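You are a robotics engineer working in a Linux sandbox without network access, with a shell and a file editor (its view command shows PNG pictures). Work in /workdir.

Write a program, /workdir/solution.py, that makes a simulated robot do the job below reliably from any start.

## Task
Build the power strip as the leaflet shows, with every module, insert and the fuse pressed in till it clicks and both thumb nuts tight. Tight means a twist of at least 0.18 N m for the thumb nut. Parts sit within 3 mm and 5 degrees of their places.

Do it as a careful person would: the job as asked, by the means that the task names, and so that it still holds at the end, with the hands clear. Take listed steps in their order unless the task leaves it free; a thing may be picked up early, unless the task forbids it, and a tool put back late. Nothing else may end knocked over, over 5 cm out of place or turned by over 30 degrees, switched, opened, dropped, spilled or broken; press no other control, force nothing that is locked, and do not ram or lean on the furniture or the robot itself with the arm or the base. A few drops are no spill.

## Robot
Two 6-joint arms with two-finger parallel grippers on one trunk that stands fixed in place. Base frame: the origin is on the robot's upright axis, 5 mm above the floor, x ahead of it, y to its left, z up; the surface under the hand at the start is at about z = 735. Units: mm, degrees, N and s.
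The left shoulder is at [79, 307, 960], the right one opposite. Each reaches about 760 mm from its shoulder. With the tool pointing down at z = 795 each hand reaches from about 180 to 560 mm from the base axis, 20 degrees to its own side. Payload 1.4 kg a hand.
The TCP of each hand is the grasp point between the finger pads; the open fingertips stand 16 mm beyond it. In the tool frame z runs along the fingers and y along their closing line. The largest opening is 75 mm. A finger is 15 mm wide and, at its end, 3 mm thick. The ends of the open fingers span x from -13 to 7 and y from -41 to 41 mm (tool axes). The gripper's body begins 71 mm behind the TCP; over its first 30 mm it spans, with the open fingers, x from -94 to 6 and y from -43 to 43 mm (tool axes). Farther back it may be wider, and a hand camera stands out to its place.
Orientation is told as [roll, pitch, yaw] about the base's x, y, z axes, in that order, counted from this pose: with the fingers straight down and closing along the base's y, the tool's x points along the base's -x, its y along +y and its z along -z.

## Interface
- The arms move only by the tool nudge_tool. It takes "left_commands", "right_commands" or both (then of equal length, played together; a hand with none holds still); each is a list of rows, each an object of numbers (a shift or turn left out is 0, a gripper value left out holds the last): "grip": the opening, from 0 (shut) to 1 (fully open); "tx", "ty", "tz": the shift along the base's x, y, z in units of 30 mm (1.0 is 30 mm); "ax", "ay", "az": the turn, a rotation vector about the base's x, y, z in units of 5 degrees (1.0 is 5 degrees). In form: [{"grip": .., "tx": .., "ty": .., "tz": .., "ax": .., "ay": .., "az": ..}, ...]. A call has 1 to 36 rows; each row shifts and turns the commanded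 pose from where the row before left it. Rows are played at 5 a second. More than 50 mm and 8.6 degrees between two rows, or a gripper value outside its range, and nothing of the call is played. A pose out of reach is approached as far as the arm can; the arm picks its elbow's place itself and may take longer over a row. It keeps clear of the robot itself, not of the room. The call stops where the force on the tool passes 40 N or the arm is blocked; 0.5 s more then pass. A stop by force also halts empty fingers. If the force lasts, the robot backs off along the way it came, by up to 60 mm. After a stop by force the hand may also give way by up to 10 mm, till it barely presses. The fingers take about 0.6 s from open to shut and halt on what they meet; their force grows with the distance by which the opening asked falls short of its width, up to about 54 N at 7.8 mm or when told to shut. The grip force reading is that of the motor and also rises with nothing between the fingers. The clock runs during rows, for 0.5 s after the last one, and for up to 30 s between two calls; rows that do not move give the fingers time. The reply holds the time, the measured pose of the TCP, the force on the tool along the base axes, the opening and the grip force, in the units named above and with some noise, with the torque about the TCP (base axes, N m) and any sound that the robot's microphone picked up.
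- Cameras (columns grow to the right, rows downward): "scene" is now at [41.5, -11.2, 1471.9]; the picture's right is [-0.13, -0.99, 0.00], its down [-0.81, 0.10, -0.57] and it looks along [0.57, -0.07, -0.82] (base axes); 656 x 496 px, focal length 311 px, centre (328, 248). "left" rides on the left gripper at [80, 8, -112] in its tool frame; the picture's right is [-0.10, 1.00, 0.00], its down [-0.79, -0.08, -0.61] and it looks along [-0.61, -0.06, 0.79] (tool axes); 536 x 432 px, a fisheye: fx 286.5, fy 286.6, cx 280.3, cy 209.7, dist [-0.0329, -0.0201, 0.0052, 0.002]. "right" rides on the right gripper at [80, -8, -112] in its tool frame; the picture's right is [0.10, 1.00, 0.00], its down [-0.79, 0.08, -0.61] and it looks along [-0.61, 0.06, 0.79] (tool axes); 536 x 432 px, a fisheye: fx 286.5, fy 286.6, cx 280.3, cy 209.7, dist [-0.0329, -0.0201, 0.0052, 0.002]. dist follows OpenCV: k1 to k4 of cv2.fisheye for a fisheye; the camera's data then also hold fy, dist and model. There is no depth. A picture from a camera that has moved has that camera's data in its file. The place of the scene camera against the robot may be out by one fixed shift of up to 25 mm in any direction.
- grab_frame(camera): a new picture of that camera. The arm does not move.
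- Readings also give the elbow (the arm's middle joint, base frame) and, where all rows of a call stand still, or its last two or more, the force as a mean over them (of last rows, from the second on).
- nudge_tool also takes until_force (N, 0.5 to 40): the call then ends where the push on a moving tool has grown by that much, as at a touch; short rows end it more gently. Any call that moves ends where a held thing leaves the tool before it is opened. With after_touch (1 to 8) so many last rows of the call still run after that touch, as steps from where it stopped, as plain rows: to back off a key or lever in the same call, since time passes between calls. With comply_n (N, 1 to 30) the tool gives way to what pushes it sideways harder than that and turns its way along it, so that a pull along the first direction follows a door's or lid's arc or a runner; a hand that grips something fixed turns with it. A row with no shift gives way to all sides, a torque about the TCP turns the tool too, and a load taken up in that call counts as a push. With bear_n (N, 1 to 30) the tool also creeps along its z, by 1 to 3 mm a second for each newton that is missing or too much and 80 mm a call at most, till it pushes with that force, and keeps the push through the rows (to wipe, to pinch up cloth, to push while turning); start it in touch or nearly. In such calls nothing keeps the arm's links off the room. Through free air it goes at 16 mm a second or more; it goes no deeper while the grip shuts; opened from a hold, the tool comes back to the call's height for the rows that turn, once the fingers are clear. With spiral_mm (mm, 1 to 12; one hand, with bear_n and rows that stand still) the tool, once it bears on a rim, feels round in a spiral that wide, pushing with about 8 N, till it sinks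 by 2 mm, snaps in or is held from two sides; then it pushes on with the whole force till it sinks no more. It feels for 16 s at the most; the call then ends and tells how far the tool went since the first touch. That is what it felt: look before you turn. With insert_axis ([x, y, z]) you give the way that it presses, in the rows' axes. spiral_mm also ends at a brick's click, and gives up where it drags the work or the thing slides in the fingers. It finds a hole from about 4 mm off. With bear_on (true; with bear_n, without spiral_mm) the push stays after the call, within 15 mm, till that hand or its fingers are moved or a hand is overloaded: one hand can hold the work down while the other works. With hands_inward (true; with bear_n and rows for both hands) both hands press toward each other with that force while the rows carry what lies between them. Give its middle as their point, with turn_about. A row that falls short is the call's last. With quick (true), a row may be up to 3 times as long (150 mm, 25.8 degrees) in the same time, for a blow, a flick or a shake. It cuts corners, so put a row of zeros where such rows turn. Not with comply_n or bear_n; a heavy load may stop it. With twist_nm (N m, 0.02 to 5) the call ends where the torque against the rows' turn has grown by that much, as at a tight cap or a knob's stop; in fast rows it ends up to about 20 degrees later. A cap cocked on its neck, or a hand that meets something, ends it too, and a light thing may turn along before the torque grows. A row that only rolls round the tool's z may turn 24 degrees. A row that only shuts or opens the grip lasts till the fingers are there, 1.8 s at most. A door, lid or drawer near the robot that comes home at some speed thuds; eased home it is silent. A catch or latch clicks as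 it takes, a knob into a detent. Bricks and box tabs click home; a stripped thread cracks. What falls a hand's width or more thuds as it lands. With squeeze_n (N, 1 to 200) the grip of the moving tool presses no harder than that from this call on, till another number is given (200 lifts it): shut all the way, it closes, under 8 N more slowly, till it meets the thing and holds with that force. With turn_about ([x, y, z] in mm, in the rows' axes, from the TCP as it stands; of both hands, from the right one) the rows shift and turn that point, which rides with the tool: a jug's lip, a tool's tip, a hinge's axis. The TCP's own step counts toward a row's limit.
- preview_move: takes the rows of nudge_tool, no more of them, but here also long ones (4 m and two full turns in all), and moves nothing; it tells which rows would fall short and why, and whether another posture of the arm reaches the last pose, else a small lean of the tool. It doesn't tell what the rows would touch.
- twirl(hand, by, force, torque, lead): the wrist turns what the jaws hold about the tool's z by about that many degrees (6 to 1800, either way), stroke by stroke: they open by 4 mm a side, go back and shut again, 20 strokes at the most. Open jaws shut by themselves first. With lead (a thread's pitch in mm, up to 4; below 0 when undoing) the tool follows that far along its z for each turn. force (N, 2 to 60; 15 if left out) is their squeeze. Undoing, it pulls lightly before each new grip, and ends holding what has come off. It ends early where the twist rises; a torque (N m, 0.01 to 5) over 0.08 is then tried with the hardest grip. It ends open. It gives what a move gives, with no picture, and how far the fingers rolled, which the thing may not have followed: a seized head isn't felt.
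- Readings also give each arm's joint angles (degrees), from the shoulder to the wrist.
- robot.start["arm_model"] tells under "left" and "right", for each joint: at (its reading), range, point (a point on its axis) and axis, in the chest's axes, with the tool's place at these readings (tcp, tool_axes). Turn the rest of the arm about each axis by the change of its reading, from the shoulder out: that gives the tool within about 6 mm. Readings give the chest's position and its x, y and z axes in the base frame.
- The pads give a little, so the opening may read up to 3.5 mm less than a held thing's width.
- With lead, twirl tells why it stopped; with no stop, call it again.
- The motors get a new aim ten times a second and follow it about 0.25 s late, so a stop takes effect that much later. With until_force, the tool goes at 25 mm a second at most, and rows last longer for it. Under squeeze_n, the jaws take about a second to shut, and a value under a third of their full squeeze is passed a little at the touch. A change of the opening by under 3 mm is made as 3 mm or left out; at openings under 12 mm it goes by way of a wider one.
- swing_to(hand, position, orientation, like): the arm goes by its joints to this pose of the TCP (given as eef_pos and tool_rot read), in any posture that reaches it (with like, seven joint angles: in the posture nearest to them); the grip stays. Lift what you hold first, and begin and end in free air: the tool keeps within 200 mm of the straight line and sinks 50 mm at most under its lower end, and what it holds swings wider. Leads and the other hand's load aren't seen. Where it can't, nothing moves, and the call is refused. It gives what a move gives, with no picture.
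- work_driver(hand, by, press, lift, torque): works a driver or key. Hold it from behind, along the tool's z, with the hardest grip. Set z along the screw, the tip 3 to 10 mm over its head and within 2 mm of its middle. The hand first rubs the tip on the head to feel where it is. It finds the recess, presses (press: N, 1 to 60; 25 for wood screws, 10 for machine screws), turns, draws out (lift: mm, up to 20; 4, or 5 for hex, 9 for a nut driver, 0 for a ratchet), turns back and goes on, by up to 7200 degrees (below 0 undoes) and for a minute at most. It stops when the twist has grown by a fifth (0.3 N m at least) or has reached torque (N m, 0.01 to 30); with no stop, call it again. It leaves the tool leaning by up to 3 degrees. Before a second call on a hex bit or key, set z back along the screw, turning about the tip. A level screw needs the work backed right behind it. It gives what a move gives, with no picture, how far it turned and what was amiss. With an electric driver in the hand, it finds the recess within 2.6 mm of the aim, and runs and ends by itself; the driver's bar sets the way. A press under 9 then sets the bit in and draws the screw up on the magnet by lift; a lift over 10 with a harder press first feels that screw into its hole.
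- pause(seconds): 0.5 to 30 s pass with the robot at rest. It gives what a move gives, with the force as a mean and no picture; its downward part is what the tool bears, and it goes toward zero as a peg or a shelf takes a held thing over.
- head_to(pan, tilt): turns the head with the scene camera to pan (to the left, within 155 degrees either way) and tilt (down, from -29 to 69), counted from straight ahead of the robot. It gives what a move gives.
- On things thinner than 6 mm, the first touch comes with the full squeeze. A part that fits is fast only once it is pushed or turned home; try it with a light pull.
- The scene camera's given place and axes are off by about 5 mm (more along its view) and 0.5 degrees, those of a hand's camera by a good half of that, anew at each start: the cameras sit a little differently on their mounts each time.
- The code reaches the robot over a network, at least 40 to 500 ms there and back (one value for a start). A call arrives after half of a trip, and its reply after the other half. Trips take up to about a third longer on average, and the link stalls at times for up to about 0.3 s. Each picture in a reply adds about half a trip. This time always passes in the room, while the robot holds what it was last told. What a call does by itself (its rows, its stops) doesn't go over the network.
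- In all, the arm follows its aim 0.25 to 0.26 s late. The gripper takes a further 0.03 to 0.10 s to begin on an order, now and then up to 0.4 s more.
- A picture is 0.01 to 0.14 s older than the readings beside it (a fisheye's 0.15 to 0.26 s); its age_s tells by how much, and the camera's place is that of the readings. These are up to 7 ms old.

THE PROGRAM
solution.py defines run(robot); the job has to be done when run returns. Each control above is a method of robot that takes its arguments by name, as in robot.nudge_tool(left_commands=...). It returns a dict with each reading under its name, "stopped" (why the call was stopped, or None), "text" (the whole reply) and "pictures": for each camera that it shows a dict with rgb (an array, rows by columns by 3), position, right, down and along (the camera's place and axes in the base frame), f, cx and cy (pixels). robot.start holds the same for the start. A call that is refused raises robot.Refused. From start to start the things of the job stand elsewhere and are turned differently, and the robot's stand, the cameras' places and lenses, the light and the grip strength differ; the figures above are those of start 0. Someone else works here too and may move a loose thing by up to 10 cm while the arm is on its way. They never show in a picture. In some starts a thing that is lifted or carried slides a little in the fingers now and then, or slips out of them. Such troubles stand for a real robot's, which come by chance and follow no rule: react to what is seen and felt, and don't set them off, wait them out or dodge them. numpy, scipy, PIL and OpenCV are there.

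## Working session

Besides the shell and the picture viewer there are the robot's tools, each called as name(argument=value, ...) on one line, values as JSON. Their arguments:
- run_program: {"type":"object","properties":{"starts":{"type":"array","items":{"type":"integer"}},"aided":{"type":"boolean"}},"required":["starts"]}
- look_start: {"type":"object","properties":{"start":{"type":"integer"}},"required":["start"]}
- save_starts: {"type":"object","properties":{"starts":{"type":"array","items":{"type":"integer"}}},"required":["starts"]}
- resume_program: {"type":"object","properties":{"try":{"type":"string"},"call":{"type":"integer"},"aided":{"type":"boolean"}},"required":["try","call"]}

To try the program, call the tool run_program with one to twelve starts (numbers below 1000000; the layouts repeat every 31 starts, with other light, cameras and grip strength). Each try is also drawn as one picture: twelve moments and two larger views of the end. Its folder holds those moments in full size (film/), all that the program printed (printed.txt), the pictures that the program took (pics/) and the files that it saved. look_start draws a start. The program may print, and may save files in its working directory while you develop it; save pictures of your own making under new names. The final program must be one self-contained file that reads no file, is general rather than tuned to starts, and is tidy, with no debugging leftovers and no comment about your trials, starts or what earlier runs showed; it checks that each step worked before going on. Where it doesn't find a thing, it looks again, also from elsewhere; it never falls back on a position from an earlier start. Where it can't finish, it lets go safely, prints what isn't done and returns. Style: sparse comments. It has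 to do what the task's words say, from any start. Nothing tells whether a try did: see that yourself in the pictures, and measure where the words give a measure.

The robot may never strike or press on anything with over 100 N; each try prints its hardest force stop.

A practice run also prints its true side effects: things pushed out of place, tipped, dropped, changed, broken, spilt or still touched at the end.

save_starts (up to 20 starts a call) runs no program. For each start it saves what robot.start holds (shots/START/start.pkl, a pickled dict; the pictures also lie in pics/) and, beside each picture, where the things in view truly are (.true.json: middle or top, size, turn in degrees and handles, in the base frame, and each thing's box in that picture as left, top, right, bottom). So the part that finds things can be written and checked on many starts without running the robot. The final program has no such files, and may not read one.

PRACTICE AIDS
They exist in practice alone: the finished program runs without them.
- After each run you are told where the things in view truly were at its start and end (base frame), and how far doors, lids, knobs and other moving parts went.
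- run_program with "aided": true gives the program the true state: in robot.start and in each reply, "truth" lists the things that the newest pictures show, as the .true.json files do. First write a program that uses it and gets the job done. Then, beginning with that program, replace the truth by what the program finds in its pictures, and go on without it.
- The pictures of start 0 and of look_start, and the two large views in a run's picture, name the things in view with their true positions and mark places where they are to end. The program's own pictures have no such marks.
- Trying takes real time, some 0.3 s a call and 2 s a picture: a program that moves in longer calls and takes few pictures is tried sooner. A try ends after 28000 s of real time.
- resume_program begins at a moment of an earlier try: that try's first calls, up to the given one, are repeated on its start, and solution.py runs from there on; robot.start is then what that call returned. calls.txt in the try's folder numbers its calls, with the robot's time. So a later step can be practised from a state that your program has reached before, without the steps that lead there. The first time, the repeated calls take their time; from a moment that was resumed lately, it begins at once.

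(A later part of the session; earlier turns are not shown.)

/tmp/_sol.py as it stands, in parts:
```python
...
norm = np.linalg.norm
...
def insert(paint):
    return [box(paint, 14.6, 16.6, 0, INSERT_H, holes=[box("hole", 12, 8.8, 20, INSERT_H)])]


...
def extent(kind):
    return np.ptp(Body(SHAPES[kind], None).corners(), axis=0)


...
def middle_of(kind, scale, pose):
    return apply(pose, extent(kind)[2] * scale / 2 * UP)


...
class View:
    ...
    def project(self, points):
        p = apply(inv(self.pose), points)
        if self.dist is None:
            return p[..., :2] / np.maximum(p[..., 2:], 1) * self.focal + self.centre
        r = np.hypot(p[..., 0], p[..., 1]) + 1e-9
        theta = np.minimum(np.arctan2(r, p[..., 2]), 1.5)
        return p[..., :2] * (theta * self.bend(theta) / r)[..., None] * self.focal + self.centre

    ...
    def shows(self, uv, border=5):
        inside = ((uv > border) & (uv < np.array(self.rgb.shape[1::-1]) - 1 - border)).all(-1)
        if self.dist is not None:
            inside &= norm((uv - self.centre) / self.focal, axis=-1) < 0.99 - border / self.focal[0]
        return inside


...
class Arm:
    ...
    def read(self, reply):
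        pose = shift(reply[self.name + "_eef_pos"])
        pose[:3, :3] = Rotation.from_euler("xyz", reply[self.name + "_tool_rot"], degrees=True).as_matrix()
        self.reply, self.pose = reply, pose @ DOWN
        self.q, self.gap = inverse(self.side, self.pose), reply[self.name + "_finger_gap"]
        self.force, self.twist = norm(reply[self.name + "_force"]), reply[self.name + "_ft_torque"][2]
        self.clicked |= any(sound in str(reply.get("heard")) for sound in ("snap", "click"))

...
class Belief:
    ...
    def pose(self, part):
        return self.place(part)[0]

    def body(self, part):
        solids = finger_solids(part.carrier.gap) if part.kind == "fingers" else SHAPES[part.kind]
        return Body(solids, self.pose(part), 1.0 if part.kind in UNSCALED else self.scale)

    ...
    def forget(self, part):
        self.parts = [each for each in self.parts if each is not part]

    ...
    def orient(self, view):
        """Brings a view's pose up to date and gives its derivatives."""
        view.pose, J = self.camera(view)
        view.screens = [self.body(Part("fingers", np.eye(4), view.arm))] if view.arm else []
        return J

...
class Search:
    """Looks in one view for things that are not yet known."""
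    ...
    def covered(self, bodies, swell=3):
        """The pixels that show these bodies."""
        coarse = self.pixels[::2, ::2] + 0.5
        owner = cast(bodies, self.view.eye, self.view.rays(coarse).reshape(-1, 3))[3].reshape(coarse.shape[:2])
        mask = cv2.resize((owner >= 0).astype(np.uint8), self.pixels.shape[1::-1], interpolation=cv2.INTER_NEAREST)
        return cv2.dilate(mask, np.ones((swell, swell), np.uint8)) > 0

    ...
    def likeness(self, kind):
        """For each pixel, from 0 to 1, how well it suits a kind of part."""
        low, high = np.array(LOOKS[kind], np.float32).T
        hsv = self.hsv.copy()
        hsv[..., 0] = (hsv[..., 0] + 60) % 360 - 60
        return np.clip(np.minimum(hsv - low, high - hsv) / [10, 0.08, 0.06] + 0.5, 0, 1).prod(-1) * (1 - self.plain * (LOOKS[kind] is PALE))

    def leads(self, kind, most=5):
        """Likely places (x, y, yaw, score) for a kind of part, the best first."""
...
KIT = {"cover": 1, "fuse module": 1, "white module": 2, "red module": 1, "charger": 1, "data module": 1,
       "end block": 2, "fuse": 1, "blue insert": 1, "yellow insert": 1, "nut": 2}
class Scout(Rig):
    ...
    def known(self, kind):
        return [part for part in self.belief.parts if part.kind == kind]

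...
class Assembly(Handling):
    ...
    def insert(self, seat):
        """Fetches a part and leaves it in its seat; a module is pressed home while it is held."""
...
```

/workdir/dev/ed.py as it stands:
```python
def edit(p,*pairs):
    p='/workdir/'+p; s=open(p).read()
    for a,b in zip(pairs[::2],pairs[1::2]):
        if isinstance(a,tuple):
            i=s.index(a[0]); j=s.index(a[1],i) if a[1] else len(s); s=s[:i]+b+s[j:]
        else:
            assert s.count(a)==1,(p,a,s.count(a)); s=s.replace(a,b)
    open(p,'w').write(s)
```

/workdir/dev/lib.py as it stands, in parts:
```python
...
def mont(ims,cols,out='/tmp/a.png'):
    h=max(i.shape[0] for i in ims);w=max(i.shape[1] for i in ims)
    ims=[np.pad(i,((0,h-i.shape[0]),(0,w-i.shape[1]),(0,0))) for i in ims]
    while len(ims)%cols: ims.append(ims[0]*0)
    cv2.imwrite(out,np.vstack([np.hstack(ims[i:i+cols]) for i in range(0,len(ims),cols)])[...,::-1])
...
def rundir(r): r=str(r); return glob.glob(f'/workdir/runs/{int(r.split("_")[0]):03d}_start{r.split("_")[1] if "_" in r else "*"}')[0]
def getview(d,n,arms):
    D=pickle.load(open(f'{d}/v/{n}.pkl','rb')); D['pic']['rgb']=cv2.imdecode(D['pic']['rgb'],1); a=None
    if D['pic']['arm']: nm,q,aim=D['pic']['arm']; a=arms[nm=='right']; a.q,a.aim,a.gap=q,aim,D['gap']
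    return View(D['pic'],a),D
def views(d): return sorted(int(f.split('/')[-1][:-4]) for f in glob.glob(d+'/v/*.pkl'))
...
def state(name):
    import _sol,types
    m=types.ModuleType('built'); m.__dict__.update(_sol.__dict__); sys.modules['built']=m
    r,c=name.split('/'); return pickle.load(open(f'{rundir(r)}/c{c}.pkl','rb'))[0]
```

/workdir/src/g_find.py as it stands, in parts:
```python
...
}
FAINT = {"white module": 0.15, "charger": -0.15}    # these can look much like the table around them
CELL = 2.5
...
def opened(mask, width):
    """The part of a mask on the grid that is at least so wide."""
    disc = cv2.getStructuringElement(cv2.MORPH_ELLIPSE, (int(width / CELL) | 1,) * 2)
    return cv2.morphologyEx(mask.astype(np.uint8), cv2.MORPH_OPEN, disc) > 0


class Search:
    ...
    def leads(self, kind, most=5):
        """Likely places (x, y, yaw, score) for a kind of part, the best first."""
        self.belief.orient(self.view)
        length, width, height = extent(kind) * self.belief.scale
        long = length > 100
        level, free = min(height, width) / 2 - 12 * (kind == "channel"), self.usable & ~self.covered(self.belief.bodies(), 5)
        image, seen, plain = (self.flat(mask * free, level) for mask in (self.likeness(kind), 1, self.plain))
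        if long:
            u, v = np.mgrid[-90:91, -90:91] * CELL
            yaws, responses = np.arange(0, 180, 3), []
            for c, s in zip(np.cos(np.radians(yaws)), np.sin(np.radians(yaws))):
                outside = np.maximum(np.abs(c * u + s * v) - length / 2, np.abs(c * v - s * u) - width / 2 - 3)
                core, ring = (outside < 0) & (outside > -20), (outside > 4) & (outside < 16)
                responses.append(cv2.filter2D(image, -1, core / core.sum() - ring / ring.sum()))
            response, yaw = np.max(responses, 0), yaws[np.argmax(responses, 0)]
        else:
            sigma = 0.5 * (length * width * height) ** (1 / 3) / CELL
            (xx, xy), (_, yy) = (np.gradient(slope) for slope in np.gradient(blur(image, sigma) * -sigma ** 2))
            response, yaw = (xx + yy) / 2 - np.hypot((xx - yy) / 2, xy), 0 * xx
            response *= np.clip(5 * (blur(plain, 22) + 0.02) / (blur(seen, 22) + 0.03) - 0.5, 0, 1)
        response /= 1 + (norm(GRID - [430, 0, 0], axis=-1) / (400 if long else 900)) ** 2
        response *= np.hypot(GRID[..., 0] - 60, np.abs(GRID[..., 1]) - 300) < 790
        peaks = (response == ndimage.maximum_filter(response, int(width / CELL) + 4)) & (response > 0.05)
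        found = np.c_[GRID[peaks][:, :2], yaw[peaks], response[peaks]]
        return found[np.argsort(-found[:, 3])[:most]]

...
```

```bash
cd /workdir && cat dev/harness.py | cut -c1-220; cat dev/lib.py | cut -c1-200; cat dev/ov.py dev/pv.py | cut -c1-200
```

```text
# ======================= dev harness
import pickle, time, traceback, os, sys
np.set_printoptions(precision=2,suppress=True,linewidth=200)
KIND={'module channel':'channel','strip cover':'cover','charger module':'charger','thumb nut':'nut','fuse carrier':'fuse'}
LOGF=None; VIEWS=[]; TRUTH=[]
def fmt(x):
    if isinstance(x,(np.ndarray,list,tuple)): return '['+' '.join(fmt(v) for v in x)+']'
    if isinstance(x,(float,np.floating)): return '%.1f'%x
    if isinstance(x,Part): return x.kind
    if isinstance(x,Arm): return x.name
    return str(x)
def log(*a):
    global LOGF
    LOGF=LOGF or open('log.txt','w'); print(*map(fmt,a),file=LOGF,flush=True)
class Proxy:
    def __init__(s,r,n=0): s.r=r; s.n=n; s.start=r.start; s.Refused=r.Refused; s.c=s.t=s.cs=0
    def __getattr__(s,k):
        def f(**kw):
            if time.time()-T0>LIMIT: raise RuntimeError('time limit')
            s.n+=1; c=time.process_time()-s.c; out=getattr(s.r,k)(**kw); s.c=time.process_time()
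            rows=len(kw.get('left_commands',kw.get('right_commands',[]))); dt=out.get('t',s.t)-s.t; s.cs+=c
            if 't' in out:
                if s.t and dt-s.cs>rows/5+3.5: log('   !call',s.n,'slow',dt,'rows',rows,'cpu',s.cs)
                s.t=out['t']; s.cs=0
            if out.get('truth'): TRUTH[:]=out['truth']
            x={k:v for k,v in out.items() if v and not k.startswith(('left_','right_','chest','head','left joints','right joints')) and k not in('t','text','truth','pictures','stops so far') and not k.startswith('stopped
            if x: log('   !call',s.n,k,x)
            return out
        return f
def flush_view():
    if VIEWS:
        pickle.dump(MOVES,open('moves.pkl','wb'))
        n,pic,view,ms,gap=VIEWS.pop(); os.makedirs('v',exist_ok=True)
        pickle.dump(dict(pic={**pic,'rgb':cv2.imencode('.png',np.asarray(pic['rgb']))[1]},ms=ms,gap=gap),open(f'v/{n}.pkl','wb'))
_measure=Belief.measure
def measure(self,view,part,*a,**k):
    self.orient(view); P0=inv(view.pose)@self.pose(part); f=_measure(self,view,part,*a,**k)
    if f.expected and VIEWS and VIEWS[0][2] is view:
        self.orient(view); VIEWS[0][3].append((part.kind,self.pose(part),self.scale,view.pose,view.arm and self.tool(view.arm)[0],[(p.kind,self.pose(p)) for p in self.parts if p is not part]))
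        log('     see',VIEWS[0][0],part.kind,'%.2f'%f.share,int(f.count),fmt(offset(P0,inv(view.pose)@self.pose(part))[:3]),'' if f.good else 'BAD')
    return f
Belief.measure=measure
_vinit=View.__init__
def vinit(self,picture,arm=None):
    _vinit(self,picture,arm)
    if ROBOT: flush_view(); VIEWS.append((ROBOT.n,{**picture,"arm":arm and (arm.name,arm.q,arm.aim)},self,[],arm and arm.gap))
View.__init__=vinit; ROBOT=None
def traced(cls,name,before=None,after=None):
    if not hasattr(cls,name): return
    f=getattr(cls,name)
    def g(self,*a,**k):
        n=ROBOT.n if ROBOT else 0
        if before and ROBOT: log(ROBOT.n,name,*before(self,*a,**k))
        out=f(self,*a,**k)
        if after and ROBOT: log('  ',ROBOT.n,name,f'({ROBOT.n-n})',*after(self,out,*a,**k))
        return out
    setattr(cls,name,g)
_play=Arm.play; MOVES=[]
def play(self,*a,**k):
    q0=self.q; _play(self,*a,**k); MOVES.append((ROBOT.n,self.side,sys._getframe(2).f_code.co_name if sys._getframe(1).f_code.co_name=='follow' else sys._getframe(1).f_code.co_name,q0,self.q,self.aim,self.reply[self.name
Arm.play=play
def lean(T): return angle(-T[:3,2],UP)*np.sign(-T[2,0] or 1)
traced(Rig,'settle',after=lambda s,o,arm,tool,tol,frame=np.eye(4),*a,**k:[offset(tool@frame,s.tool(arm)@frame)])
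traced(Handling,'take',before=lambda s,p,m:[p,m.arm,'at',s.belief.pose(p)[:3,3],'w',m.width,'lean',lean(s.belief.pose(p)@m.grasp),'->',lean(m.target@m.grasp),m.target[:3,3],'final' if m.final else 'stage',m.cost],
   after=lambda s,o,p,m:['gap',m.arm.gap,'inhand',offset(np.eye(4),p.local@m.grasp)])
def truth_near(p):
    if TRUTH: t=min(TRUTH,key=lambda t:norm(np.array(t['centre'])-p)); return {k:v for k,v in t.items() if k!='size'}
def checkpoint(job,name):
    job.robot=None; pickle.dump(MOVES,open('moves.pkl','wb'))
    for a in job.arms: a.robot=None; a.reply={k:v for k,v in a.reply.items() if k not in('pictures','truth')}
    pickle.dump((job,ROBOT.n),open(f'c{ROBOT.n}.pkl','wb')); log('== CHECKPOINT',ROBOT.n,name,'%.0fs'%(time.time()-T0),'cpu %.0f'%time.process_time()); job.robot=ROBOT
    for a in job.arms: a.robot=ROBOT
def begin(robot,cls,state=None):
    global ROBOT,T0
    ROBOT=Proxy(robot); T0=time.time()
    if not state: pickle.dump({**robot.start,'pictures':{k:{**p,'rgb':None} for k,p in robot.start['pictures'].items()}},open('start.pkl','wb')); return cls(ROBOT)
    state=[s for s in state.split(',') if s.split('/')[0].split('_')[1]==os.getcwd().split('_')[-1]] or [state]
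    job,ROBOT.n=pickle.load(open(f'/workdir/runs/{state[0]}.pkl','rb')); job.robot=ROBOT; job.__class__=cls
    for a in job.arms: a.robot=ROBOT
    return job
def rel(job,part,goal): return offset(np.eye(4),inv(goal)@job.belief.pose(part))
traced(Assembly,'lower',after=lambda s,o,seat,p,g,d:[rel(s,p,s.home(seat,g))[:3]])
traced(Assembly,'press',after=lambda s,o,p,g,f,*y:['F%.0f'%f,rel(s,p,g)[:3]])
traced(Assembly,'wring',after=lambda s,o,seat,arm,p:[o,'idle',np.median(seat.twists or 0)*100,'now',arm.twist*100,'turns',seat.turns])
traced(Assembly,'spin',after=lambda s,o,seat,arm,p:[round(arm.twist*100)])
traced(Assembly,'stroke',after=lambda s,o,seat:[o[0],len(o[1])*7.5,lean(o[1][0])])
traced(Handling,'fingertips',after=lambda s,o,*a:[o[0],lean(o[1])])
traced(Handling,'recover',before=lambda s:[])
traced(Scout,'seek',before=lambda s,k,a:[k])
def tr(job,p):
    c=middle_of(p.kind,job.belief.scale,job.belief.pose(p)); t=truth_near(c)
    return [t['name'],np.array(t['centre'])-c,t['tilt']] if t else []
traced(Assembly,'admit',after=lambda s,o,seat,p,arm,pr:[rel(s,p,s.home(seat,s.belief.pose(p))),*tr(s,p)[1:]])
_id=Search.identify
def identify(self,kind,lead,rest):
    f=_id(self,kind,lead,rest); c=middle_of(kind,self.belief.scale,f.pose); t=truth_near(c)
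    if ROBOT: print(ROBOT.n,kind,'%.2f %.2f %.2f n%d rest%.0f'%(lead[3],f.share,f.colour,f.expected,angle(rest[2,:3],UP)),fmt(c),t and (t['name'],round(norm(np.array(t['centre'])-c))),file=open('ident.txt','a'))
    return f
Search.identify=identify
_tinit=Trouble.__init__
def tinit(self,*a): _tinit(self,*a); log('TROUBLE',ROBOT.n,*a)
Trouble.__init__=tinit
def survey(job):
    job.survey(); B=job.belief; log('survey table',B.table,'scale',B.scale*1000,'missing',[k for k,n in KIT.items() if len(job.known(k))<n]); job.overview()
    for p in B.parts[2:]:
        t=tr(job,p)
        if t and (norm(t[1])>12 or p.kind.split()[-1][:4] not in t[0]): log('  ??',p,B.pose(p)[:3,3],*t)
    checkpoint(job,'survey')
def whole(robot,state=None,upto=15):
    job=begin(robot,Assembly,state)
    try:
        if not state: survey(job)
        for seat in job.seats[:upto]:
            if not seat.done: job.persist(job.install,seat,ATTEMPTS); checkpoint(job,seat.kind)
        if upto>14: job.persist(job.tighten,job.seats[-2],ATTEMPTS)
    except Exception: log(traceback.format_exc())
    global LIMIT; LIMIT+=600
    try: checkpoint(job,'end'); job.withdraw()
    except Exception: log(traceback.format_exc())
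    flush_view(); log('END',ROBOT.n,'%.0fs'%(time.time()-T0),'undone',[s.kind for s in job.seats[:upto] if not s.done])
ATTEMPTS=5; LIMIT=5000
import glob,pickle,sys,time
def load(upto='z'):
    src=''.join(open(f).read() for f in sorted(glob.glob('/workdir/src/*.py')) if f.split('/')[-1][0]<=upto)
    import os; t='/tmp/_sol%d'%os.getpid(); open(t,'w').write(src); os.replace(t,'/tmp/_sol.py'); sys.path.insert(0,'/tmp')
load()
from _sol import *
np.set_printoptions(precision=2,suppress=True,linewidth=160)
def overlay(view,bodies,others=(),z=2,crop=None,text=''):
    im=cv2.resize((255*(view.rgb/255.)**0.7).astype('uint8'),None,fx=z,fy=z,interpolation=cv2.INTER_CUBIC)
    U=[]
    for b in bodies:
        o=Outline(view,b,[x for x in bodies if x is not b]+list(others))
        if len(o.points)==0: continue
        uv,ac,gap,cl=o.match(view,b.pose,2); U.append(uv)
        for p,g,c in zip(uv,gap/o.slack*.9,cl):
            cv2.circle(im,tuple(np.round(((p+.5)*z-.5)*16).astype(int)),14,(0,255,0) if c>.3 and abs(g)<.9 else (255,0,0),-1,cv2.LINE_AA,4)
    if isinstance(crop,int):
        c=(U[0].min(0)+U[0].max(0))/2 if U else view.centre; h,w=view.rgb.shape[:2]
        x0=int(np.clip(c[0]-crop/2,0,w-crop));y0=int(np.clip(c[1]-crop/2,0,h-crop)); crop=(x0,y0,x0+crop,y0+crop)
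    if crop: im=im[int(crop[1]*z):int(crop[1]*z)+int((crop[3]-crop[1])*z),int(crop[0]*z):int(crop[0]*z)+int((crop[2]-crop[0])*z)]
    if view.dist is not None: im=im[::-1,::-1]
    im=im.copy(); cv2.putText(im,text,(3,14),0,.45,(255,255,0),1)
    return im
def mont(ims,cols,out='/tmp/a.png'):
    h=max(i.shape[0] for i in ims);w=max(i.shape[1] for i in ims)
    ims=[np.pad(i,((0,h-i.shape[0]),(0,w-i.shape[1]),(0,0))) for i in ims]
    while len(ims)%cols: ims.append(ims[0]*0)
    cv2.imwrite(out,np.vstack([np.hstack(ims[i:i+cols]) for i in range(0,len(ims),cols)])[...,::-1])
def toolpose(l,h):
    T=shift(l[h+'_eef_pos']); T[:3,:3]=Rotation.from_euler('xyz',l[h+'_tool_rot'],degrees=True).as_matrix()@np.diag([-1.,1,-1]); return T
def oldlog(n):
    L=pickle.load(open(glob.glob(f'/workdir/runs/{n:03d}_*/log.pkl')[0],'rb')); return L[0] if isinstance(L,tuple) else L
def rundir(r): r=str(r); return glob.glob(f'/workdir/runs/{int(r.split("_")[0]):03d}_start{r.split("_")[1] if "_" in r else "*"}')[0]
def getview(d,n,arms):
    D=pickle.load(open(f'{d}/v/{n}.pkl','rb')); D['pic']['rgb']=cv2.imdecode(D['pic']['rgb'],1); a=None
    if D['pic']['arm']: nm,q,aim=D['pic']['arm']; a=arms[nm=='right']; a.q,a.aim,a.gap=q,aim,D['gap']
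    return View(D['pic'],a),D
def views(d): return sorted(int(f.split('/')[-1][:-4]) for f in glob.glob(d+'/v/*.pkl'))
def fresh(d):
    class R: start=pickle.load(open(d+'/start.pkl','rb'))
    return Rig(R)
def logview(run,n,arms=None):
    D=pickle.load(open(f'{rundir(run)}/v/{n}.pkl','rb')); D['pic']['rgb']=cv2.imdecode(D['pic']['rgb'],1); v=View(D['pic']); bs=[]
    if D['ms']:
        k,P,S,v.pose,tool,others=D['ms'][-1]; v.screens=[Body(finger_solids(D['gap']),tool)] if D['gap'] is not None else []; v.tool=tool
        for k,P in [(k,P)]+others:
            if k in SHAPES: bs.append(Body(SHAPES[k],P,1 if k in UNSCALED else S)); bs[-1].kind=k
    return v,bs
def state(name):
    import _sol,types
    m=types.ModuleType('built'); m.__dict__.update(_sol.__dict__); sys.modules['built']=m
    r,c=name.split('/'); return pickle.load(open(f'{rundir(r)}/c{c}.pkl','rb'))[0]
# ov.py RUN_S z x0,y0,x1,y1|- call[r] ... 
import sys; sys.path.insert(0,'/workdir/dev')
from lib import *
ims=[]; z=float(sys.argv[2]); c=None if sys.argv[3]=='-' else tuple(map(int,sys.argv[3].split(',')))
for n in sys.argv[4:]:
    r=sys.argv[1]
    if '/' in n: r,n=n.split('/')
    v,bs=logview(r,int(n.rstrip('r'))); ims.append(overlay(v,[] if n[-1]=='r' else bs,z=z,crop=c,text=n))
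mont(ims,max(1,min(len(ims),1650//ims[0].shape[1])))
# pv.py RUN/call/kind ... : crop round the last measured part of that kind, overlay + raw
import sys; sys.path.insert(0,'/workdir/dev')
from lib import *
top=[];bot=[]
for a in sys.argv[1:]:
    r,n,k=a.split('/'); v,bs=logview(r,int(n)); D=pickle.load(open(f'{rundir(r)}/v/{n}.pkl','rb'))
    P=[m[1] for m in D['ms'] if m[0].startswith(k)]
    b=min([b for b in bs if b.kind.startswith(k)],key=lambda b:norm(b.pose[:3,3]-(P[-1][:3,3] if P else v.eye)))
    c=v.project(apply(b.pose,np.mean(b.bounds(),0))); W=190
    x0,y0=np.clip(c-W/2,0,np.array(v.rgb.shape[1::-1])-W).astype(int); cr=(x0,y0,x0+W,y0+W)
    top.append(overlay(v,[b],[x for x in bs if x is not b],z=1.6,crop=cr,text=a)); bot.append(overlay(v,[],z=1.6,crop=cr))
mont(top+bot,len(top))
```

```bash
cd /workdir && export OMP_NUM_THREADS=1 && python3 dev/ov.py 40_64 1 - 223r 226r 209
```

```text
(no output)
```

View /tmp/a.png

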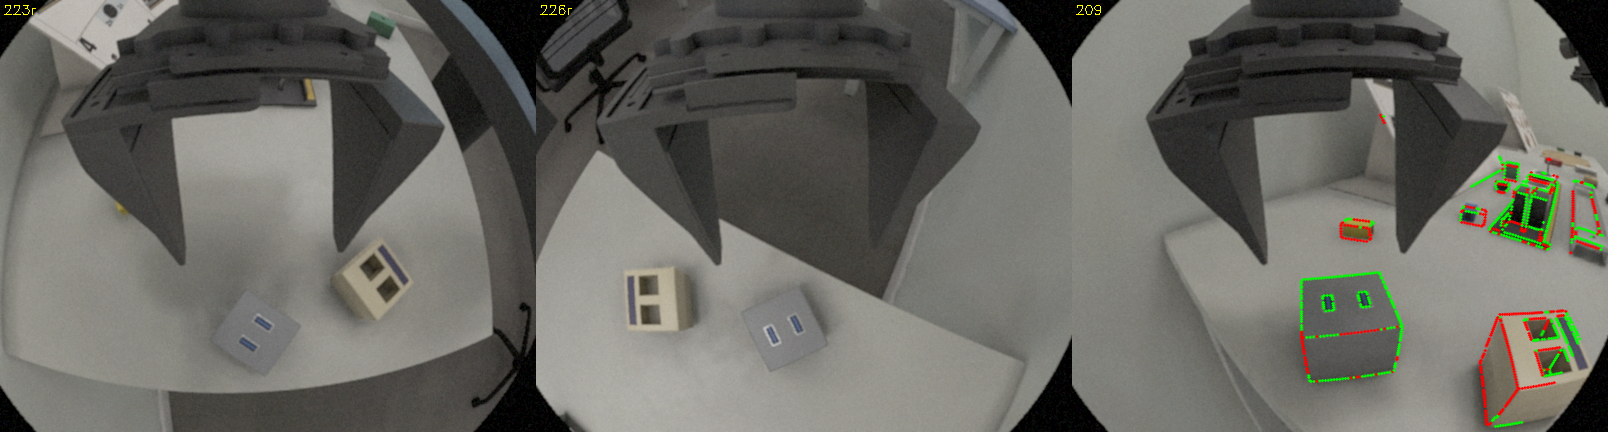

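```bash
cd /workdir && cat dev/idn.py | cut -c1-220; cat src/d_vision.py | sed -n '95,233p'; cat src/c_parts.py | sed -n '55,106p'
```

```text
import sys,re,glob
T={};F={}
for f in [f for a in sys.argv[1:] for f in glob.glob(f'/workdir/runs/{int(a):03d}_*/ident.txt')]:
    for l in open(f):
        m=re.match(r"(\d+) ([a-z ]+) (\S+) (\S+) (\S+) n(\d+) rest(\d+) \[.*\] \('(.*)', (\d+)",l)
        if not m: continue
        k=m[2]; ok=int(m[9])<14 and ({'white module':'mains','red module':'mains'}.get(k,k.replace('blue','data').replace('yellow','data')) in m[8]) and (k!='fuse' or 'carrier' in m[8]) and (int(m[7])>45)==(k=='fuse' or 
        (T if ok else F).setdefault(k,[]).append((float(m[4]),float(m[5]),f.split('start')[1].split('/')[0]+'@'+m[1]+('' if ok else ' r'+m[7]+' '+m[8][:9])))
for k in T:
    print(k,'| true worst',sorted(T[k])[:3],'| false best',sorted([x for x in F.get(k,[]) if x[1]>.15 and x[0]>.6])[::-1][:3])
        keep &= norm(tone[3] - tone[1], axis=1) + norm(tone[4] - tone[2], axis=1) < 0.7 * norm(step, axis=1) + 8
        keep &= strong | ~(differ(1, 3) | differ(2, 4))
        self.points, self.tangents = points[keep], tangents[keep]
        self.expected = (unit(step) * (strong | shaded)[:, None])[keep]
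        self.faintest = np.where(strong, 2.0, 1.0)[keep]
        self.weight = np.where(strong, 1.0, 0.45)[keep]
        self.slack = np.hypot(0.8, 0.45 * view.focal[0] / reach)[keep]

    @staticmethod
    def lay(view, pose, points, tangents):
        uv = view.project(apply(pose, points))
        along = unit(view.project(apply(pose, points + 0.2 * tangents)) - uv)
        return uv, along[..., ::-1] * [1, -1]

    def profile(self, view, uv, across, steps):
        """Edge strength (about 1 is the faintest that counts) at so many pixels beside each point."""
        spots = uv[:, None] + steps[:, None] * across[:, None]
        along, d = across[:, None, ::-1] * [1.2, -1.2], 0.7 * across[:, None]
        before, after = (sum(sample(view.tones, spots + k * along + s * d) for k in (-1, 0, 1)) / 3 for s in (-1, 1))
        strength = norm(after - before, axis=-1)
        agreement = ((after - before) * self.expected[:, None]).sum(-1)
        known = self.expected.any(1)[:, None]
        strength = np.where(known, np.clip(2 * agreement, 0, strength), strength)
        level = (after + before)[..., 0].mean(1, keepdims=True) / 2
        return strength / ((1.2 + 0.008 * level) * self.faintest[:, None])

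    def match(self, view, pose, radius):
        """For each point: its place and normal in the picture, how far off the edge is, and how clear."""
        uv, across = self.lay(view, pose, self.points, self.tangents)
        steps = np.arange(-radius - 0.5, radius + 0.51, 0.5)
        s = self.profile(view, uv, across, steps)
        a, b, c = s[:, :-2], s[:, 1:-1], s[:, 2:]
        merit = np.where((b >= a) & (b > c), b / (b + 3), 0) * np.exp(-0.6 * (steps[1:-1] / radius) ** 2)
        i, j = np.arange(len(uv)), merit.argmax(1)
        a, b, c = a[i, j], b[i, j], c[i, j]
        gap = steps[j + 1] + 0.25 * (a - c) / np.minimum(a - 2 * b + c, -1e-6)
        clear = np.where(merit[i, j] > 0, np.clip(b - 0.6, 0, 1.2) / 1.2, 0)
        return uv, across, np.where(clear > 0, gap, 0), clear


@dataclass
class Fit:
    pose: np.ndarray
    expected: float = 0.0       # how many edge points should show
    count: float = 0.0          # how many were found
    info: np.ndarray = None     # inverse covariance of a step of the pose, from the picture alone
    good: bool = False
    colour: float = 0.0

    @property
    def share(self):
        return self.count / max(self.expected, 12)

    @property
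    def merit(self):
        return self.count - 0.7 * (self.expected - self.count)


def stiffness(sigmas, axes=None):
    """Inverse covariance of a step, from deviations along and about the given axes."""
    B = np.kron(np.eye(2), np.eye(3) if axes is None else axes[:3, :3])
    return B @ np.diag(1 / np.square(np.asarray(sigmas, float))) @ B.T


def refine(view, body, prior, others=(), radii=(5, 3, 2), anchor=None):
    """Moves a body until its edges lie on those of the picture; the prior ties it to the anchor pose."""
    pose, anchor = body.pose, body.pose if anchor is None else anchor
    fit = Fit(pose)
    for radius in radii:
        outline = Outline(view, body.at(pose), others)
        if len(outline.points) < 6:
            return Fit(pose)
        trust = min(1.0, 30 / outline.weight.sum())
        for _ in range(2):
            uv, across, gap, clear = outline.match(view, pose, radius)
            goal = uv + across * gap[:, None]
            for tolerance in (0.5 * radius, 0.3 * radius, 0.2 * radius):
                world = apply(pose, outline.points)
                here = view.project(world)
                miss = ((goal - here) * across).sum(1)
                pull = np.stack([((view.project(world + 0.1 * e) - here) * across).sum(1) * 10 for e in np.eye(3)], 1)
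                J = np.c_[pull, np.radians(np.cross(world - pose[:3, 3], pull))]
                w = trust * outline.weight * clear / (1 + (miss / tolerance) ** 2) ** 2
                info = J.T @ (J * w[:, None])
                pose = moved(pose, np.linalg.solve(info + prior, J.T @ (w * miss) + prior @ offset(pose, anchor)))
        fit = Fit(pose, outline.weight.sum(), outline.weight @ (clear * (np.abs(miss) < outline.slack)), info)
    return fit


def sweep(view, body, span, others=(), heights=(0,), turns=(0,), grain=2.2):
    """Slides a body over a square of places, in steps of so many pixels; gives the best pose and its score."""
    outline = Outline(view, body, others, pitch=4.0)
    if len(outline.points) < 8:
        return body.pose, 0.0
    pick = np.linspace(0, len(outline.points) - 1, min(len(outline.points), 120)).astype(int)
    expected, weight, known = outline.expected[pick], outline.weight[pick], outline.expected[pick].any(1)
    middle = np.median(apply(body.pose, outline.points[pick]), axis=0)
    step = max(grain * norm(middle - view.eye) / view.focal[0], span / 14)
    line = np.arange(-int(span / step), int(span / step) + 1) * step
    shifts = np.array([(x, y, z) for x in line for y in line for z in heights], np.float32)
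    reach = 0.8 * step * view.focal[0] / norm(middle - view.eye)
    best = body.pose, 0.0
    for a in turns:
        pose = moved(body.pose, np.array([0, 0, 0, 0, 0, a]), middle)
        _, across = outline.lay(view, pose, outline.points[pick], outline.tangents[pick])
        uv = view.project(apply(pose, outline.points[pick]) + shifts[:, None])
        before, after = sample(view.tones, uv - reach * across), sample(view.tones, uv + reach * across)
        strength = norm(after - before, axis=-1)
        strength = np.where(known, np.clip(2 * ((after - before) * expected).sum(-1), 0, strength), strength)
        strength /= (3 + 0.012 * (after + before)[..., 0]) * outline.faintest[pick] ** 1.6
        score = (strength ** 2 / (1 + strength ** 2) * view.shows(uv, 3)) @ weight / weight.sum()
        if score.max() > best[1]:
            best = shift(shifts[score.argmax()]) @ pose, score.max()
    return best


def locate(view, body, spread, others):
    """The best fit of a body whose pose is known with this covariance."""
    outline = Outline(view, body, others)
    if outline.weight.sum() < 8:
        return Fit(body.pose)
    middle = np.median(apply(body.pose, outline.points), axis=0)
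    lever = carried(np.eye(6), body.pose[:3, 3], middle)
    doubt = np.sqrt(np.diag(lever @ spread @ lever.T))
    pixels = doubt[:3].max() * view.focal[0] / norm(middle - view.eye)

    def from_(start, radii):
        return refine(view, body.at(start), np.linalg.inv(spread), others, radii, body.pose)

    fits = [from_(body.pose, (5, 3, 2) if pixels > 1.2 else (3, 2))]
    if pixels > 2.5 and fits[0].share < 0.9:
        heights, turns = (np.array([0, -1.5, 1.5])[:1 + 2 * (d > small)] * d for d, small in ((doubt[2], 4), (doubt[5], 1)))
        fits.append(from_(sweep(view, body, 3 * doubt[:3].max(), others, heights, turns)[0], (7, 5, 3, 2)))
        for hop in np.random.default_rng(0).multivariate_normal(np.zeros(6), spread, 2 + 4 * (pixels > 6)):
            best = max(fits, key=lambda fit: fit.merit)
            fits.append(from_(moved(best.pose, hop * min(3 / pixels, 0.7)), (7, 4, 3, 2)))
    return max(fits, key=lambda fit: fit.merit)



def extent(kind):
    return np.ptp(Body(SHAPES[kind], None).corners(), axis=0)


def twins(kind):
    """The turns that leave a part as it is."""
    return turn(2, np.arange(0, 360, 15 if kind in ROUND else 360 if kind in ("data module", "channel") else 180))


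def rests(kind, scale):
    """The ways in which a part can lie with its middle over the origin: upright, on its sides, upside down."""
    if kind in ("channel", "cover"):
        return [np.eye(4)]
    sides = [turn(1, 81 if kind == "fuse" else 90)] + ([] if kind in ROUND else [turn(0, 90), turn(1, -90), turn(0, -90)])
    corners = Body(SHAPES[kind], None, scale).corners()
    poses = [tilt @ shift(0, 0, -extent(kind)[2] * scale / 2) for tilt in (np.eye(4), *sides, turn(1, 180))]
    return [raised(pose, -apply(pose, corners)[:, 2].min()) for pose in poses]


def resting(kind, scale, pose, level):
    """The nearest pose in which a part lies on a level surface."""
    rest = max(rests(kind, scale), key=lambda rest: rest[2, :3] @ pose[2, :3])
    stand = pose @ inv(rest)
    return shift(*stand[:2, 3], level) @ turn(2, bearing(stand[:3, 0])) @ rest


def lookalikes(kind, scale, pose, overturned=False):
    """A part's pose, then the others that it is easily mistaken for."""
    size, middle = extent(kind), shift(0, 0, extent(kind)[2] * scale / 2)
    if kind == "cover":
        return pose @ shift(np.outer([0, -1, 1], [PLATE_LENGTH * scale, 0, 0]))
    flips = turn(1, (0, 90 if kind == "end block" else 180))[:1 + (overturned or pose[2, 2] < 0.9)]
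    spins = turn(2, np.arange(0, 360 / len(twins(kind)), 90 if np.ptp(size[:2]) < 3 else 180))
    return pose @ middle @ (flips[:, None] @ spins).reshape(-1, 4, 4) @ inv(middle)


def middle_of(kind, scale, pose):
    return apply(pose, extent(kind)[2] * scale / 2 * UP)


def finger_solids(gap):
    """The gripper as its own camera sees it, in the tool frame."""
    tip = [(7, 0, 16), (7, 2.5, 16), (-5, 0, 16), (-5, 2.5, 16), (7, 0.3, -9), (7, 7, -9), (-26, 0.3, -9), (-26, 7, -9)]
    root = tip[4:] + [(7, 27, -51), (7, 27, -71), (7, 3, -71), (-60, 1, -49), (-94, 1, -62), (-94, 27, -62), (-94, 1, -71)]
    solids = [wedge("finger", list(itertools.product((-94, 8), (-45, 45), (-200, -63))))]
    for s in (-1, 1):
        for corners, lines in ((tip, [(0, 1), (0, 2), (1, 5), (2, 6)]), (root, [])):
            solids.append(wedge("finger", [(x, s * (gap / 2 + y), z) for x, y, z in corners], lines))
    return solids
```

```bash
cd /workdir && cat > dev/ld.py <<'EOF'
# ld.py RUN_S ... : rank of the true lead for each part in the survey's hand views (all other parts known)
import sys; sys.path.insert(0,'/workdir/dev')
from lib import *
import os,re
from multiprocessing import Pool
KS=os.environ.get('K','charger,white module,nut,fuse module,data module,fuse').split(',')
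def one(r):
    d=rundir(r); c=re.search(r'CHECKPOINT (\d+) survey',open(d+'/log.txt').read())
    if not c: return []
    job=state(f'{r}/{c[1]}'); B=job.belief; out=[]
    for n in views(d):
        if n>int(c[1]): break
        v,D=getview(d,n,job.arms)
        if not v.arm: continue
        S=None
        for p in list(B.parts):
            if p.kind not in KS: continue
            B.orient(v); m=middle_of(p.kind,B.scale,B.pose(p)); uv=v.project(m[None])
            if norm(m-v.eye)>330 or not v.shows(uv,40)[0]: continue
            S=S or Search(B,v)
            if not S.usable[int(uv[0,1]),int(uv[0,0])] or S.usable[S.covered([B.body(p)])].mean()<.9: continue
            keep=B.parts; B.forget(p); L=S.leads(p.kind,6); B.parts=keep
            e=norm(L[:,:2]-m[:2],axis=1); ok=np.flatnonzero(e<8+extent(p.kind)[1]/3)
            out.append((p.kind,r,n,ok[0] if len(ok) else 9,L[ok[0],3] if len(ok) else 0))
    return out
R=sum(Pool(2).map(one,sys.argv[1:]),[])
for k in KS:
    x=[a for a in R if a[0]==k]; print(k,len(x),np.bincount([a[3] for a in x],minlength=10),'score p10 %.2f'%np.percentile([a[4] for a in x],10),[f'{a[1]}/{a[2]}' for a in x if a[3]>2][:10])
EOF
export OMP_NUM_THREADS=1; time python3 dev/ld.py 40_{64,70,72,73,74,75,76,77,78,79,81,82}
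```

```text
charger 35 [20  1  1  0  0  0  0  0  0 13] score p10 0.00 ['40_64/106', '40_72/55', '40_72/83', '40_74/12', '40_74/22', '40_74/54', '40_74/87', '40_74/93', '40_76/51', '40_78/65']
white module 65 [35  9  4  0  2  0  0  0  0 15] score p10 0.00 ['40_64/23', '40_70/49', '40_70/90', '40_72/59', '40_73/62', '40_73/72', '40_73/89', '40_74/99', '40_77/48', '40_77/104']
nut 101 [96  5  0  0  0  0  0  0  0  0] score p10 0.24 []
fuse module 26 [24  0  0  0  0  0  0  0  0  2] score p10 0.17 ['40_79/48', '40_79/63']
data module 45 [36  3  0  0  0  0  0  0  0  6] score p10 0.00 ['40_70/18', '40_72/111', '40_72/115', '40_81/60', '40_81/136', '40_81/146']
fuse 41 [37  0  0  0  0  0  0  0  0  4] score p10 0.13 ['40_70/69', '40_74/103', '40_79/26', '40_79/32']
real	0m46.713s
user	1m21.784s
sys	0m2.852s
```

```bash
cd /workdir && cat > dev/ld2.py <<'EOF'
# ld2.py kind RUN/call ... : picture, likeness, plain
import sys; sys.path.insert(0,'/workdir/dev')
from lib import *
import re
rows=[[],[]]
for a in sys.argv[1:]:
    r,n,k=a.split('/'); d=rundir(r); c=re.search(r'CHECKPOINT (\d+) survey',open(d+'/log.txt').read()); job=state(f'{r}/{c[1]}'); B=job.belief
    v,D=getview(d,int(n),job.arms); S=Search(B,v); k=[x for x in KIT if x.startswith(k)][-1]
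    im=v.rgb.astype('uint8').copy()
    for p in job.known(k): cv2.circle(im,tuple(v.project(middle_of(k,B.scale,B.pose(p))[None])[0].astype(int)),40,(255,0,0))
    rows[0].append(cv2.resize(im,None,fx=.5,fy=.5,interpolation=cv2.INTER_AREA)); rows[1].append(cv2.resize((np.dstack([S.likeness(k),S.likeness(k),S.plain])*255).astype('uint8'),None,fx=.5,fy=.5,interpolation=cv2.INTER_AREA))
mont(rows[0]+rows[1],len(rows[0]))
EOF
export OMP_NUM_THREADS=1; python3 dev/ld2.py 40_72/55/ch 40_74/54/ch 40_70/49/wh 40_73/62/wh 40_81/60/da 40_70/69/fuse
```

```text
(no output)
```

View /tmp/a.png

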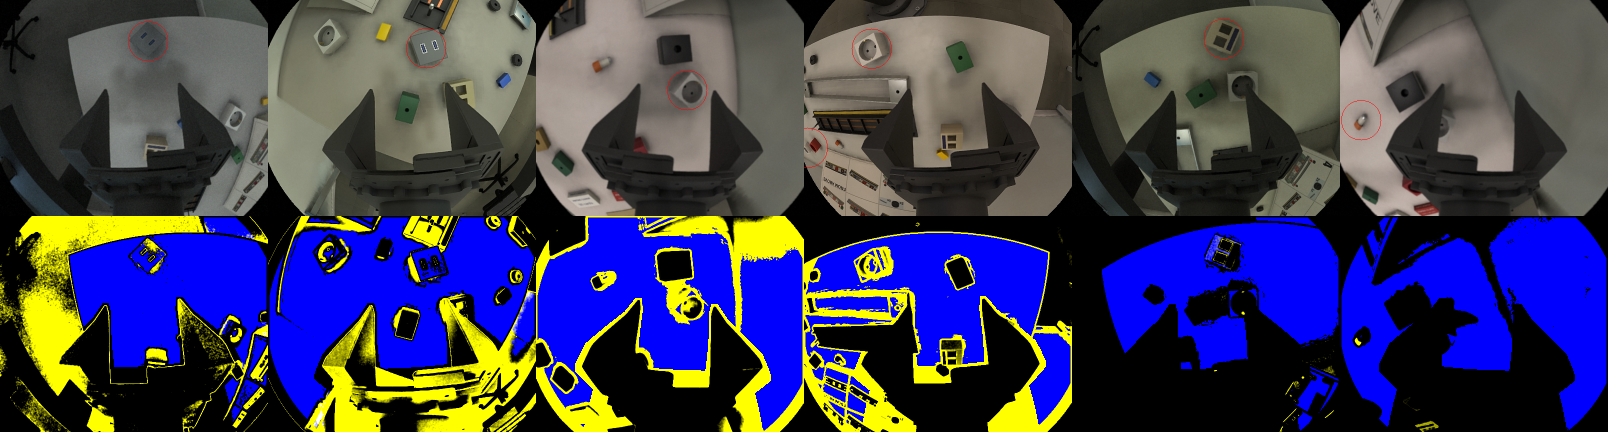

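```bash
cd /workdir && cat > /tmp/e.py <<'EOF'
import sys; sys.path.insert(0,'dev')
from ed import edit
edit('src/g_find.py',
'FAINT = {"white module": 0.15, "charger": -0.15}    # these can look much like the table around them',
'FAINT = {"white module": 0.1, "data module": 0.1, "charger": -0.2}    # these can look much like the table around them',
'''        if long:
            u, v''','''        if kind in FAINT:
            image = 0.5 * image + 0.5 * seen * ~opened((plain > 0.5) | (seen < 0.5), 24)
        if long:
            u, v''')
EOF
python3 /tmp/e.py; export OMP_NUM_THREADS=1; K="charger,white module,data module" python3 dev/ld.py 40_{64,70,72,73,74,75,76,77,78,79,81,82}
```

```text
charger 35 [27  0  0  0  2  1  0  0  0  5] score p10 0.00 ['40_70/98', '40_72/55', '40_72/83', '40_74/12', '40_74/22', '40_78/51', '40_78/55', '40_81/58']
white module 65 [47  6  1  0  0  1  0  0  0 10] score p10 0.00 ['40_64/23', '40_72/101', '40_73/72', '40_73/89', '40_79/38', '40_79/48', '40_79/63', '40_81/106', '40_81/122', '40_81/160']
data module 45 [41  2  0  0  0  0  0  0  0  2] score p10 0.10 ['40_72/111', '40_72/115']
```

```bash
cd /workdir && export OMP_NUM_THREADS=1; python3 dev/ld2.py 40_74/12/ch 40_78/51/ch 40_81/58/ch 40_79/48/wh 40_81/122/wh 40_72/101/wh
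```

```text
(no output)
```

View /tmp/a.png

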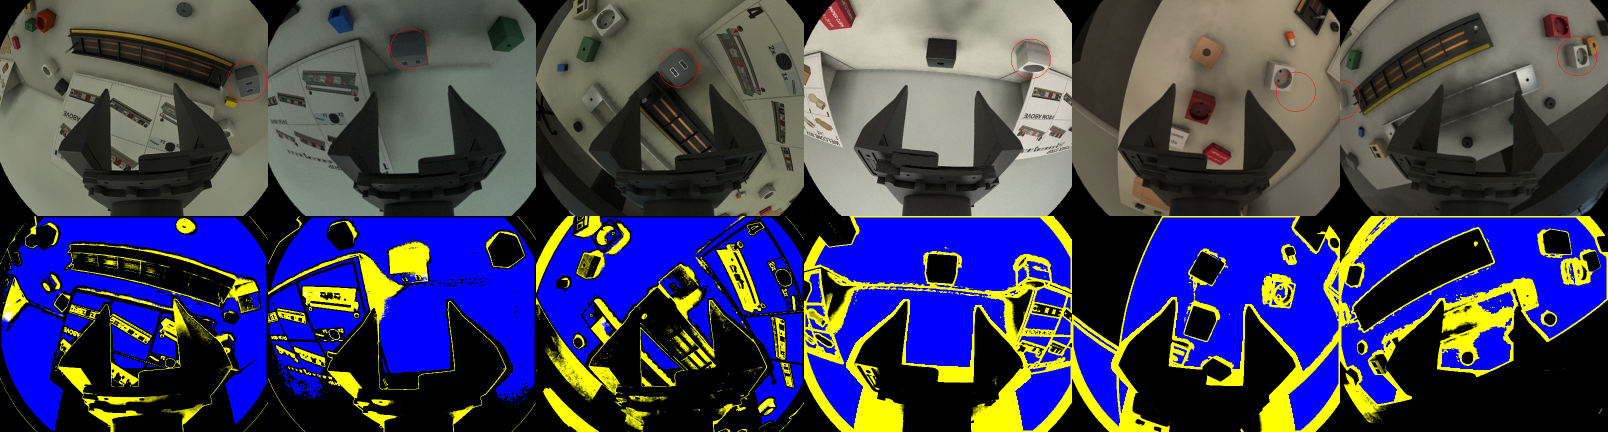

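```bash
cd /workdir && cat > /tmp/t.py <<'EOF'
import sys; sys.path.insert(0,'/workdir/dev')
from lib import *
import re
for a in sys.argv[1:]:
    r,n,k=a.split('/'); d=rundir(r); c=re.search(r'CHECKPOINT (\d+) survey',open(d+'/log.txt').read()); job=state(f'{r}/{c[1]}'); B=job.belief
    v,D=getview(d,int(n),job.arms); S=Search(B,v); k=[x for x in KIT if x.startswith(k)][-1]
    p=min(job.known(k),key=lambda p:norm(B.pose(p)[:3,3]-v.eye)); m=S.covered([B.body(p)]); B.forget(p)
    print(a,B.pose(p)[:3,3],[(q.kind,S.covered([B.body(q)],5)[m].mean().round(2)) for q in B.parts if S.covered([B.body(q)],5)[m].any()]); print(S.leads(k,3))
EOF
export OMP_NUM_THREADS=1; python3 /tmp/t.py 40_78/51/ch 40_81/58/ch 40_79/48/wh 40_72/55/ch
```

```text
40_78/51/ch [762.08 197.02 740.85] []
[[730.   200.     0.     0.14]]
40_81/58/ch [560.85 246.01 738.88] []
[[557.5  220.     0.     0.15]
 [230.   257.5    0.     0.12]
 [390.   272.5    0.     0.09]]
40_79/48/wh [687.17  21.68 746.23] [('leaflet', np.float64(0.09))]
[[ 655.    -12.5     0.      0.21]
 [ 825.   -400.      0.      0.1 ]
 [ 697.5    42.5     0.      0.08]]
40_72/55/ch [506.16 415.42 737.16] []
[[737.5  187.5    0.     0.15]
 [325.   360.     0.     0.13]
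 [522.5  455.     0.     0.1 ]]
```

```bash
cd /workdir && for f in runs/0{34,35,36,37,38,39,40}_start*/log.txt; do grep -H -B400 "TROUBLE.*left the tool" $f >/dev/null && awk -v f=$f '/ take .* at /{t=$0} /TROUBLE.*left the tool/{print f; print "   " substr(t,1,120); print "   " substr($0,1,75); w=1; next} w&&/ take .* at /{print "   -> " substr($0,1,70); w=0}' $f; done; python3 dev/lg.py 040_70 760 900 | cut -c1-200
```

```text
runs/035_start0/log.txt
   82 take fuse module right at [567.9 -393.2 733.7] w 46.0 lean 42.0 -> 42.0 [498.7 -180.2 739.9] final 7.7
   TROUBLE 93 the right arm stopped short: stopped in row 17 (right hand): the
   -> 105 take fuse module right at [529.5 -237.3 756.6] w 48.0 lean 36.0 ->
runs/035_start9/log.txt
   162 take white module left at [334.9 424.1 728.8] w 42.0 lean 0.0 -> -0.0 [456.2 99.1 734.4] final 5.4
   TROUBLE 174 the left arm stopped short: stopped in row 12 (left hand): the 
   -> 181 take white module right at [499.2 -354.4 728.5] w 41.9 lean 24.0 -
runs/036_start5/log.txt
   879 take nut right at [328.4 -179.3 743.1] w 22.8 lean 0.0 -> -0.0 [428.7 -139.1 787.6] final 5.3
   TROUBLE 1062 the right arm stopped short: stopped in row 20 (right hand): t
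runs/036_start5/log.txt
   879 take nut right at [328.4 -179.3 743.1] w 22.8 lean 0.0 -> -0.0 [428.7 -139.1 787.6] final 5.3
   TROUBLE 1117 the left arm stopped short: stopped in row 14 (left hand): the
runs/036_start5/log.txt
   879 take nut right at [328.4 -179.3 743.1] w 22.8 lean 0.0 -> -0.0 [428.7 -139.1 787.6] final 5.3
   TROUBLE 1133 the left arm stopped short: stopped in row 2 (left hand): the 
runs/036_start5/log.txt
   879 take nut right at [328.4 -179.3 743.1] w 22.8 lean 0.0 -> -0.0 [428.7 -139.1 787.6] final 5.3
   TROUBLE 1149 the left arm stopped short: stopped in row 14 (left hand): the
runs/039_start34/log.txt
   520 take charger left at [446.5 467.3 743.7] w 46.9 lean 48.0 -> 48.0 [601.9 21.7 749.9] final 14.2
   TROUBLE 529 the left arm stopped short: stopped in row 4 (left hand): the h
   -> 563 take charger left at [432.7 429.4 768.0] w 46.9 lean 0.0 -> -0.0 [
runs/039_start34/log.txt
   563 take charger left at [432.7 429.4 768.0] w 46.9 lean 0.0 -> -0.0 [400.0 311.1 768.0] stage 19.7
   TROUBLE 573 the left arm stopped short: stopped in row 24 (left hand): the 
   -> 638 take charger left at [399.5 348.9 766.6] w 49.0 lean 48.0 -> -42.0
runs/040_start64/log.txt
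   205 take charger left at [498.4 367.9 732.2] w 48.5 lean 30.0 -> 30.0 [433.4 -141.3 738.7] final 6.9
   TROUBLE 214 the left arm stopped short: stopped in row 7 (left hand): the h
runs/040_start73/log.txt
   187 take red module left at [347.5 59.8 732.5] w 46.1 lean 12.0 -> 12.0 [526.9 89.1 738.8] final 6.1
   TROUBLE 196 the left arm stopped short: stopped in row 6 (left hand): the h
   -> 207 take red module left at [348.3 56.1 732.4] w 46.1 lean 12.0 -> 12.
runs/040_start75/log.txt
   493 take cover right at [397.6 41.1 742.8] w 51.3 lean 12.0 -> 12.0 [485.7 44.5 763.0] final 6.6
   TROUBLE 500 the right arm stopped short: stopped in row 7 (right hand): the
   -> 512 take cover right at [393.7 31.9 742.7] w 51.3 lean 24.0 -> 24.0 [4
runs/040_start81/log.txt
   187 take fuse module left at [312.1 -52.9 738.9] w 46.0 lean 0.0 -> -0.0 [493.0 194.6 745.0] final 5.2
   TROUBLE 194 the left arm stopped short: stopped in row 6 (left hand): the h
   -> 205 take fuse module left at [314.0 -58.2 738.2] w 46.0 lean 6.0 -> 6.
runs/040_start82/log.txt
   76 take fuse module right at [405.6 -497.0 732.8] w 43.0 lean -0.0 -> -0.0 [479.7 -165.7 738.6] final 5.4
   TROUBLE 84 the right arm stopped short: stopped in row 13 (right hand): the
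   -> 95 take fuse module right at [465.3 -361.9 732.9] w 43.0 lean -0.0 -> 
runs/040_start82/log.txt
   730 take nut left at [337.9 31.7 731.6] w 23.1 lean 0.0 -> -0.1 [517.9 99.6 776.5] final 5.4
   TROUBLE 962 the left arm stopped short: stopped in row 13 (left hand): the 
 s2[0 -.7 .7] gap 45.3 [-1.2 .1 0] @769 end .72 82 s2[-.6 .7 0] 776L[.8 -.9 36.6] F3[-.2 -.5 36.9] 780L[-.6 .1 48.9] F3[0 1.1 49.2] 784L[.2 -.9 48.2] F3[1 -1 42.3] F3[1.5 -.9 36.6] F3[1.3 -.6 36.7] 79
== 799 end block 1919s @801 cha .72 442
801 take fuse right at [518 -327 735] w 17.8 lean 39 -> -42.1 [476 65.6 761] final 8 @803 cha .57 231 BAD s3[.8 -1.3 .2] gap 16.8 [.8 -.4 .3] @811 fus .79 12 [-1.2 -1.3 3.2] s2[-.7 .3 -.2] @815 fus .8
TROUBLE 820 the fuse doesn't sit in its place 820 recover
828 take fuse left at [477 66.5 760] w 17.8 lean 12.1 -> 12.1 [477 66.3 761] final 5.2 @830 fus .45 17 BAD
TROUBLE 830 the fuse isn't where it should be 830 recover 837 seek fuse @852 cha .70 71 [-.3 -1.3 .6] @858 cha .69 232 [.1 -.7 .1] @868 cha .74 306 [.9 -1.3 -1.1]
TROUBLE 889 the fuse isn't to be found 889 recover 896 seek fuse
```

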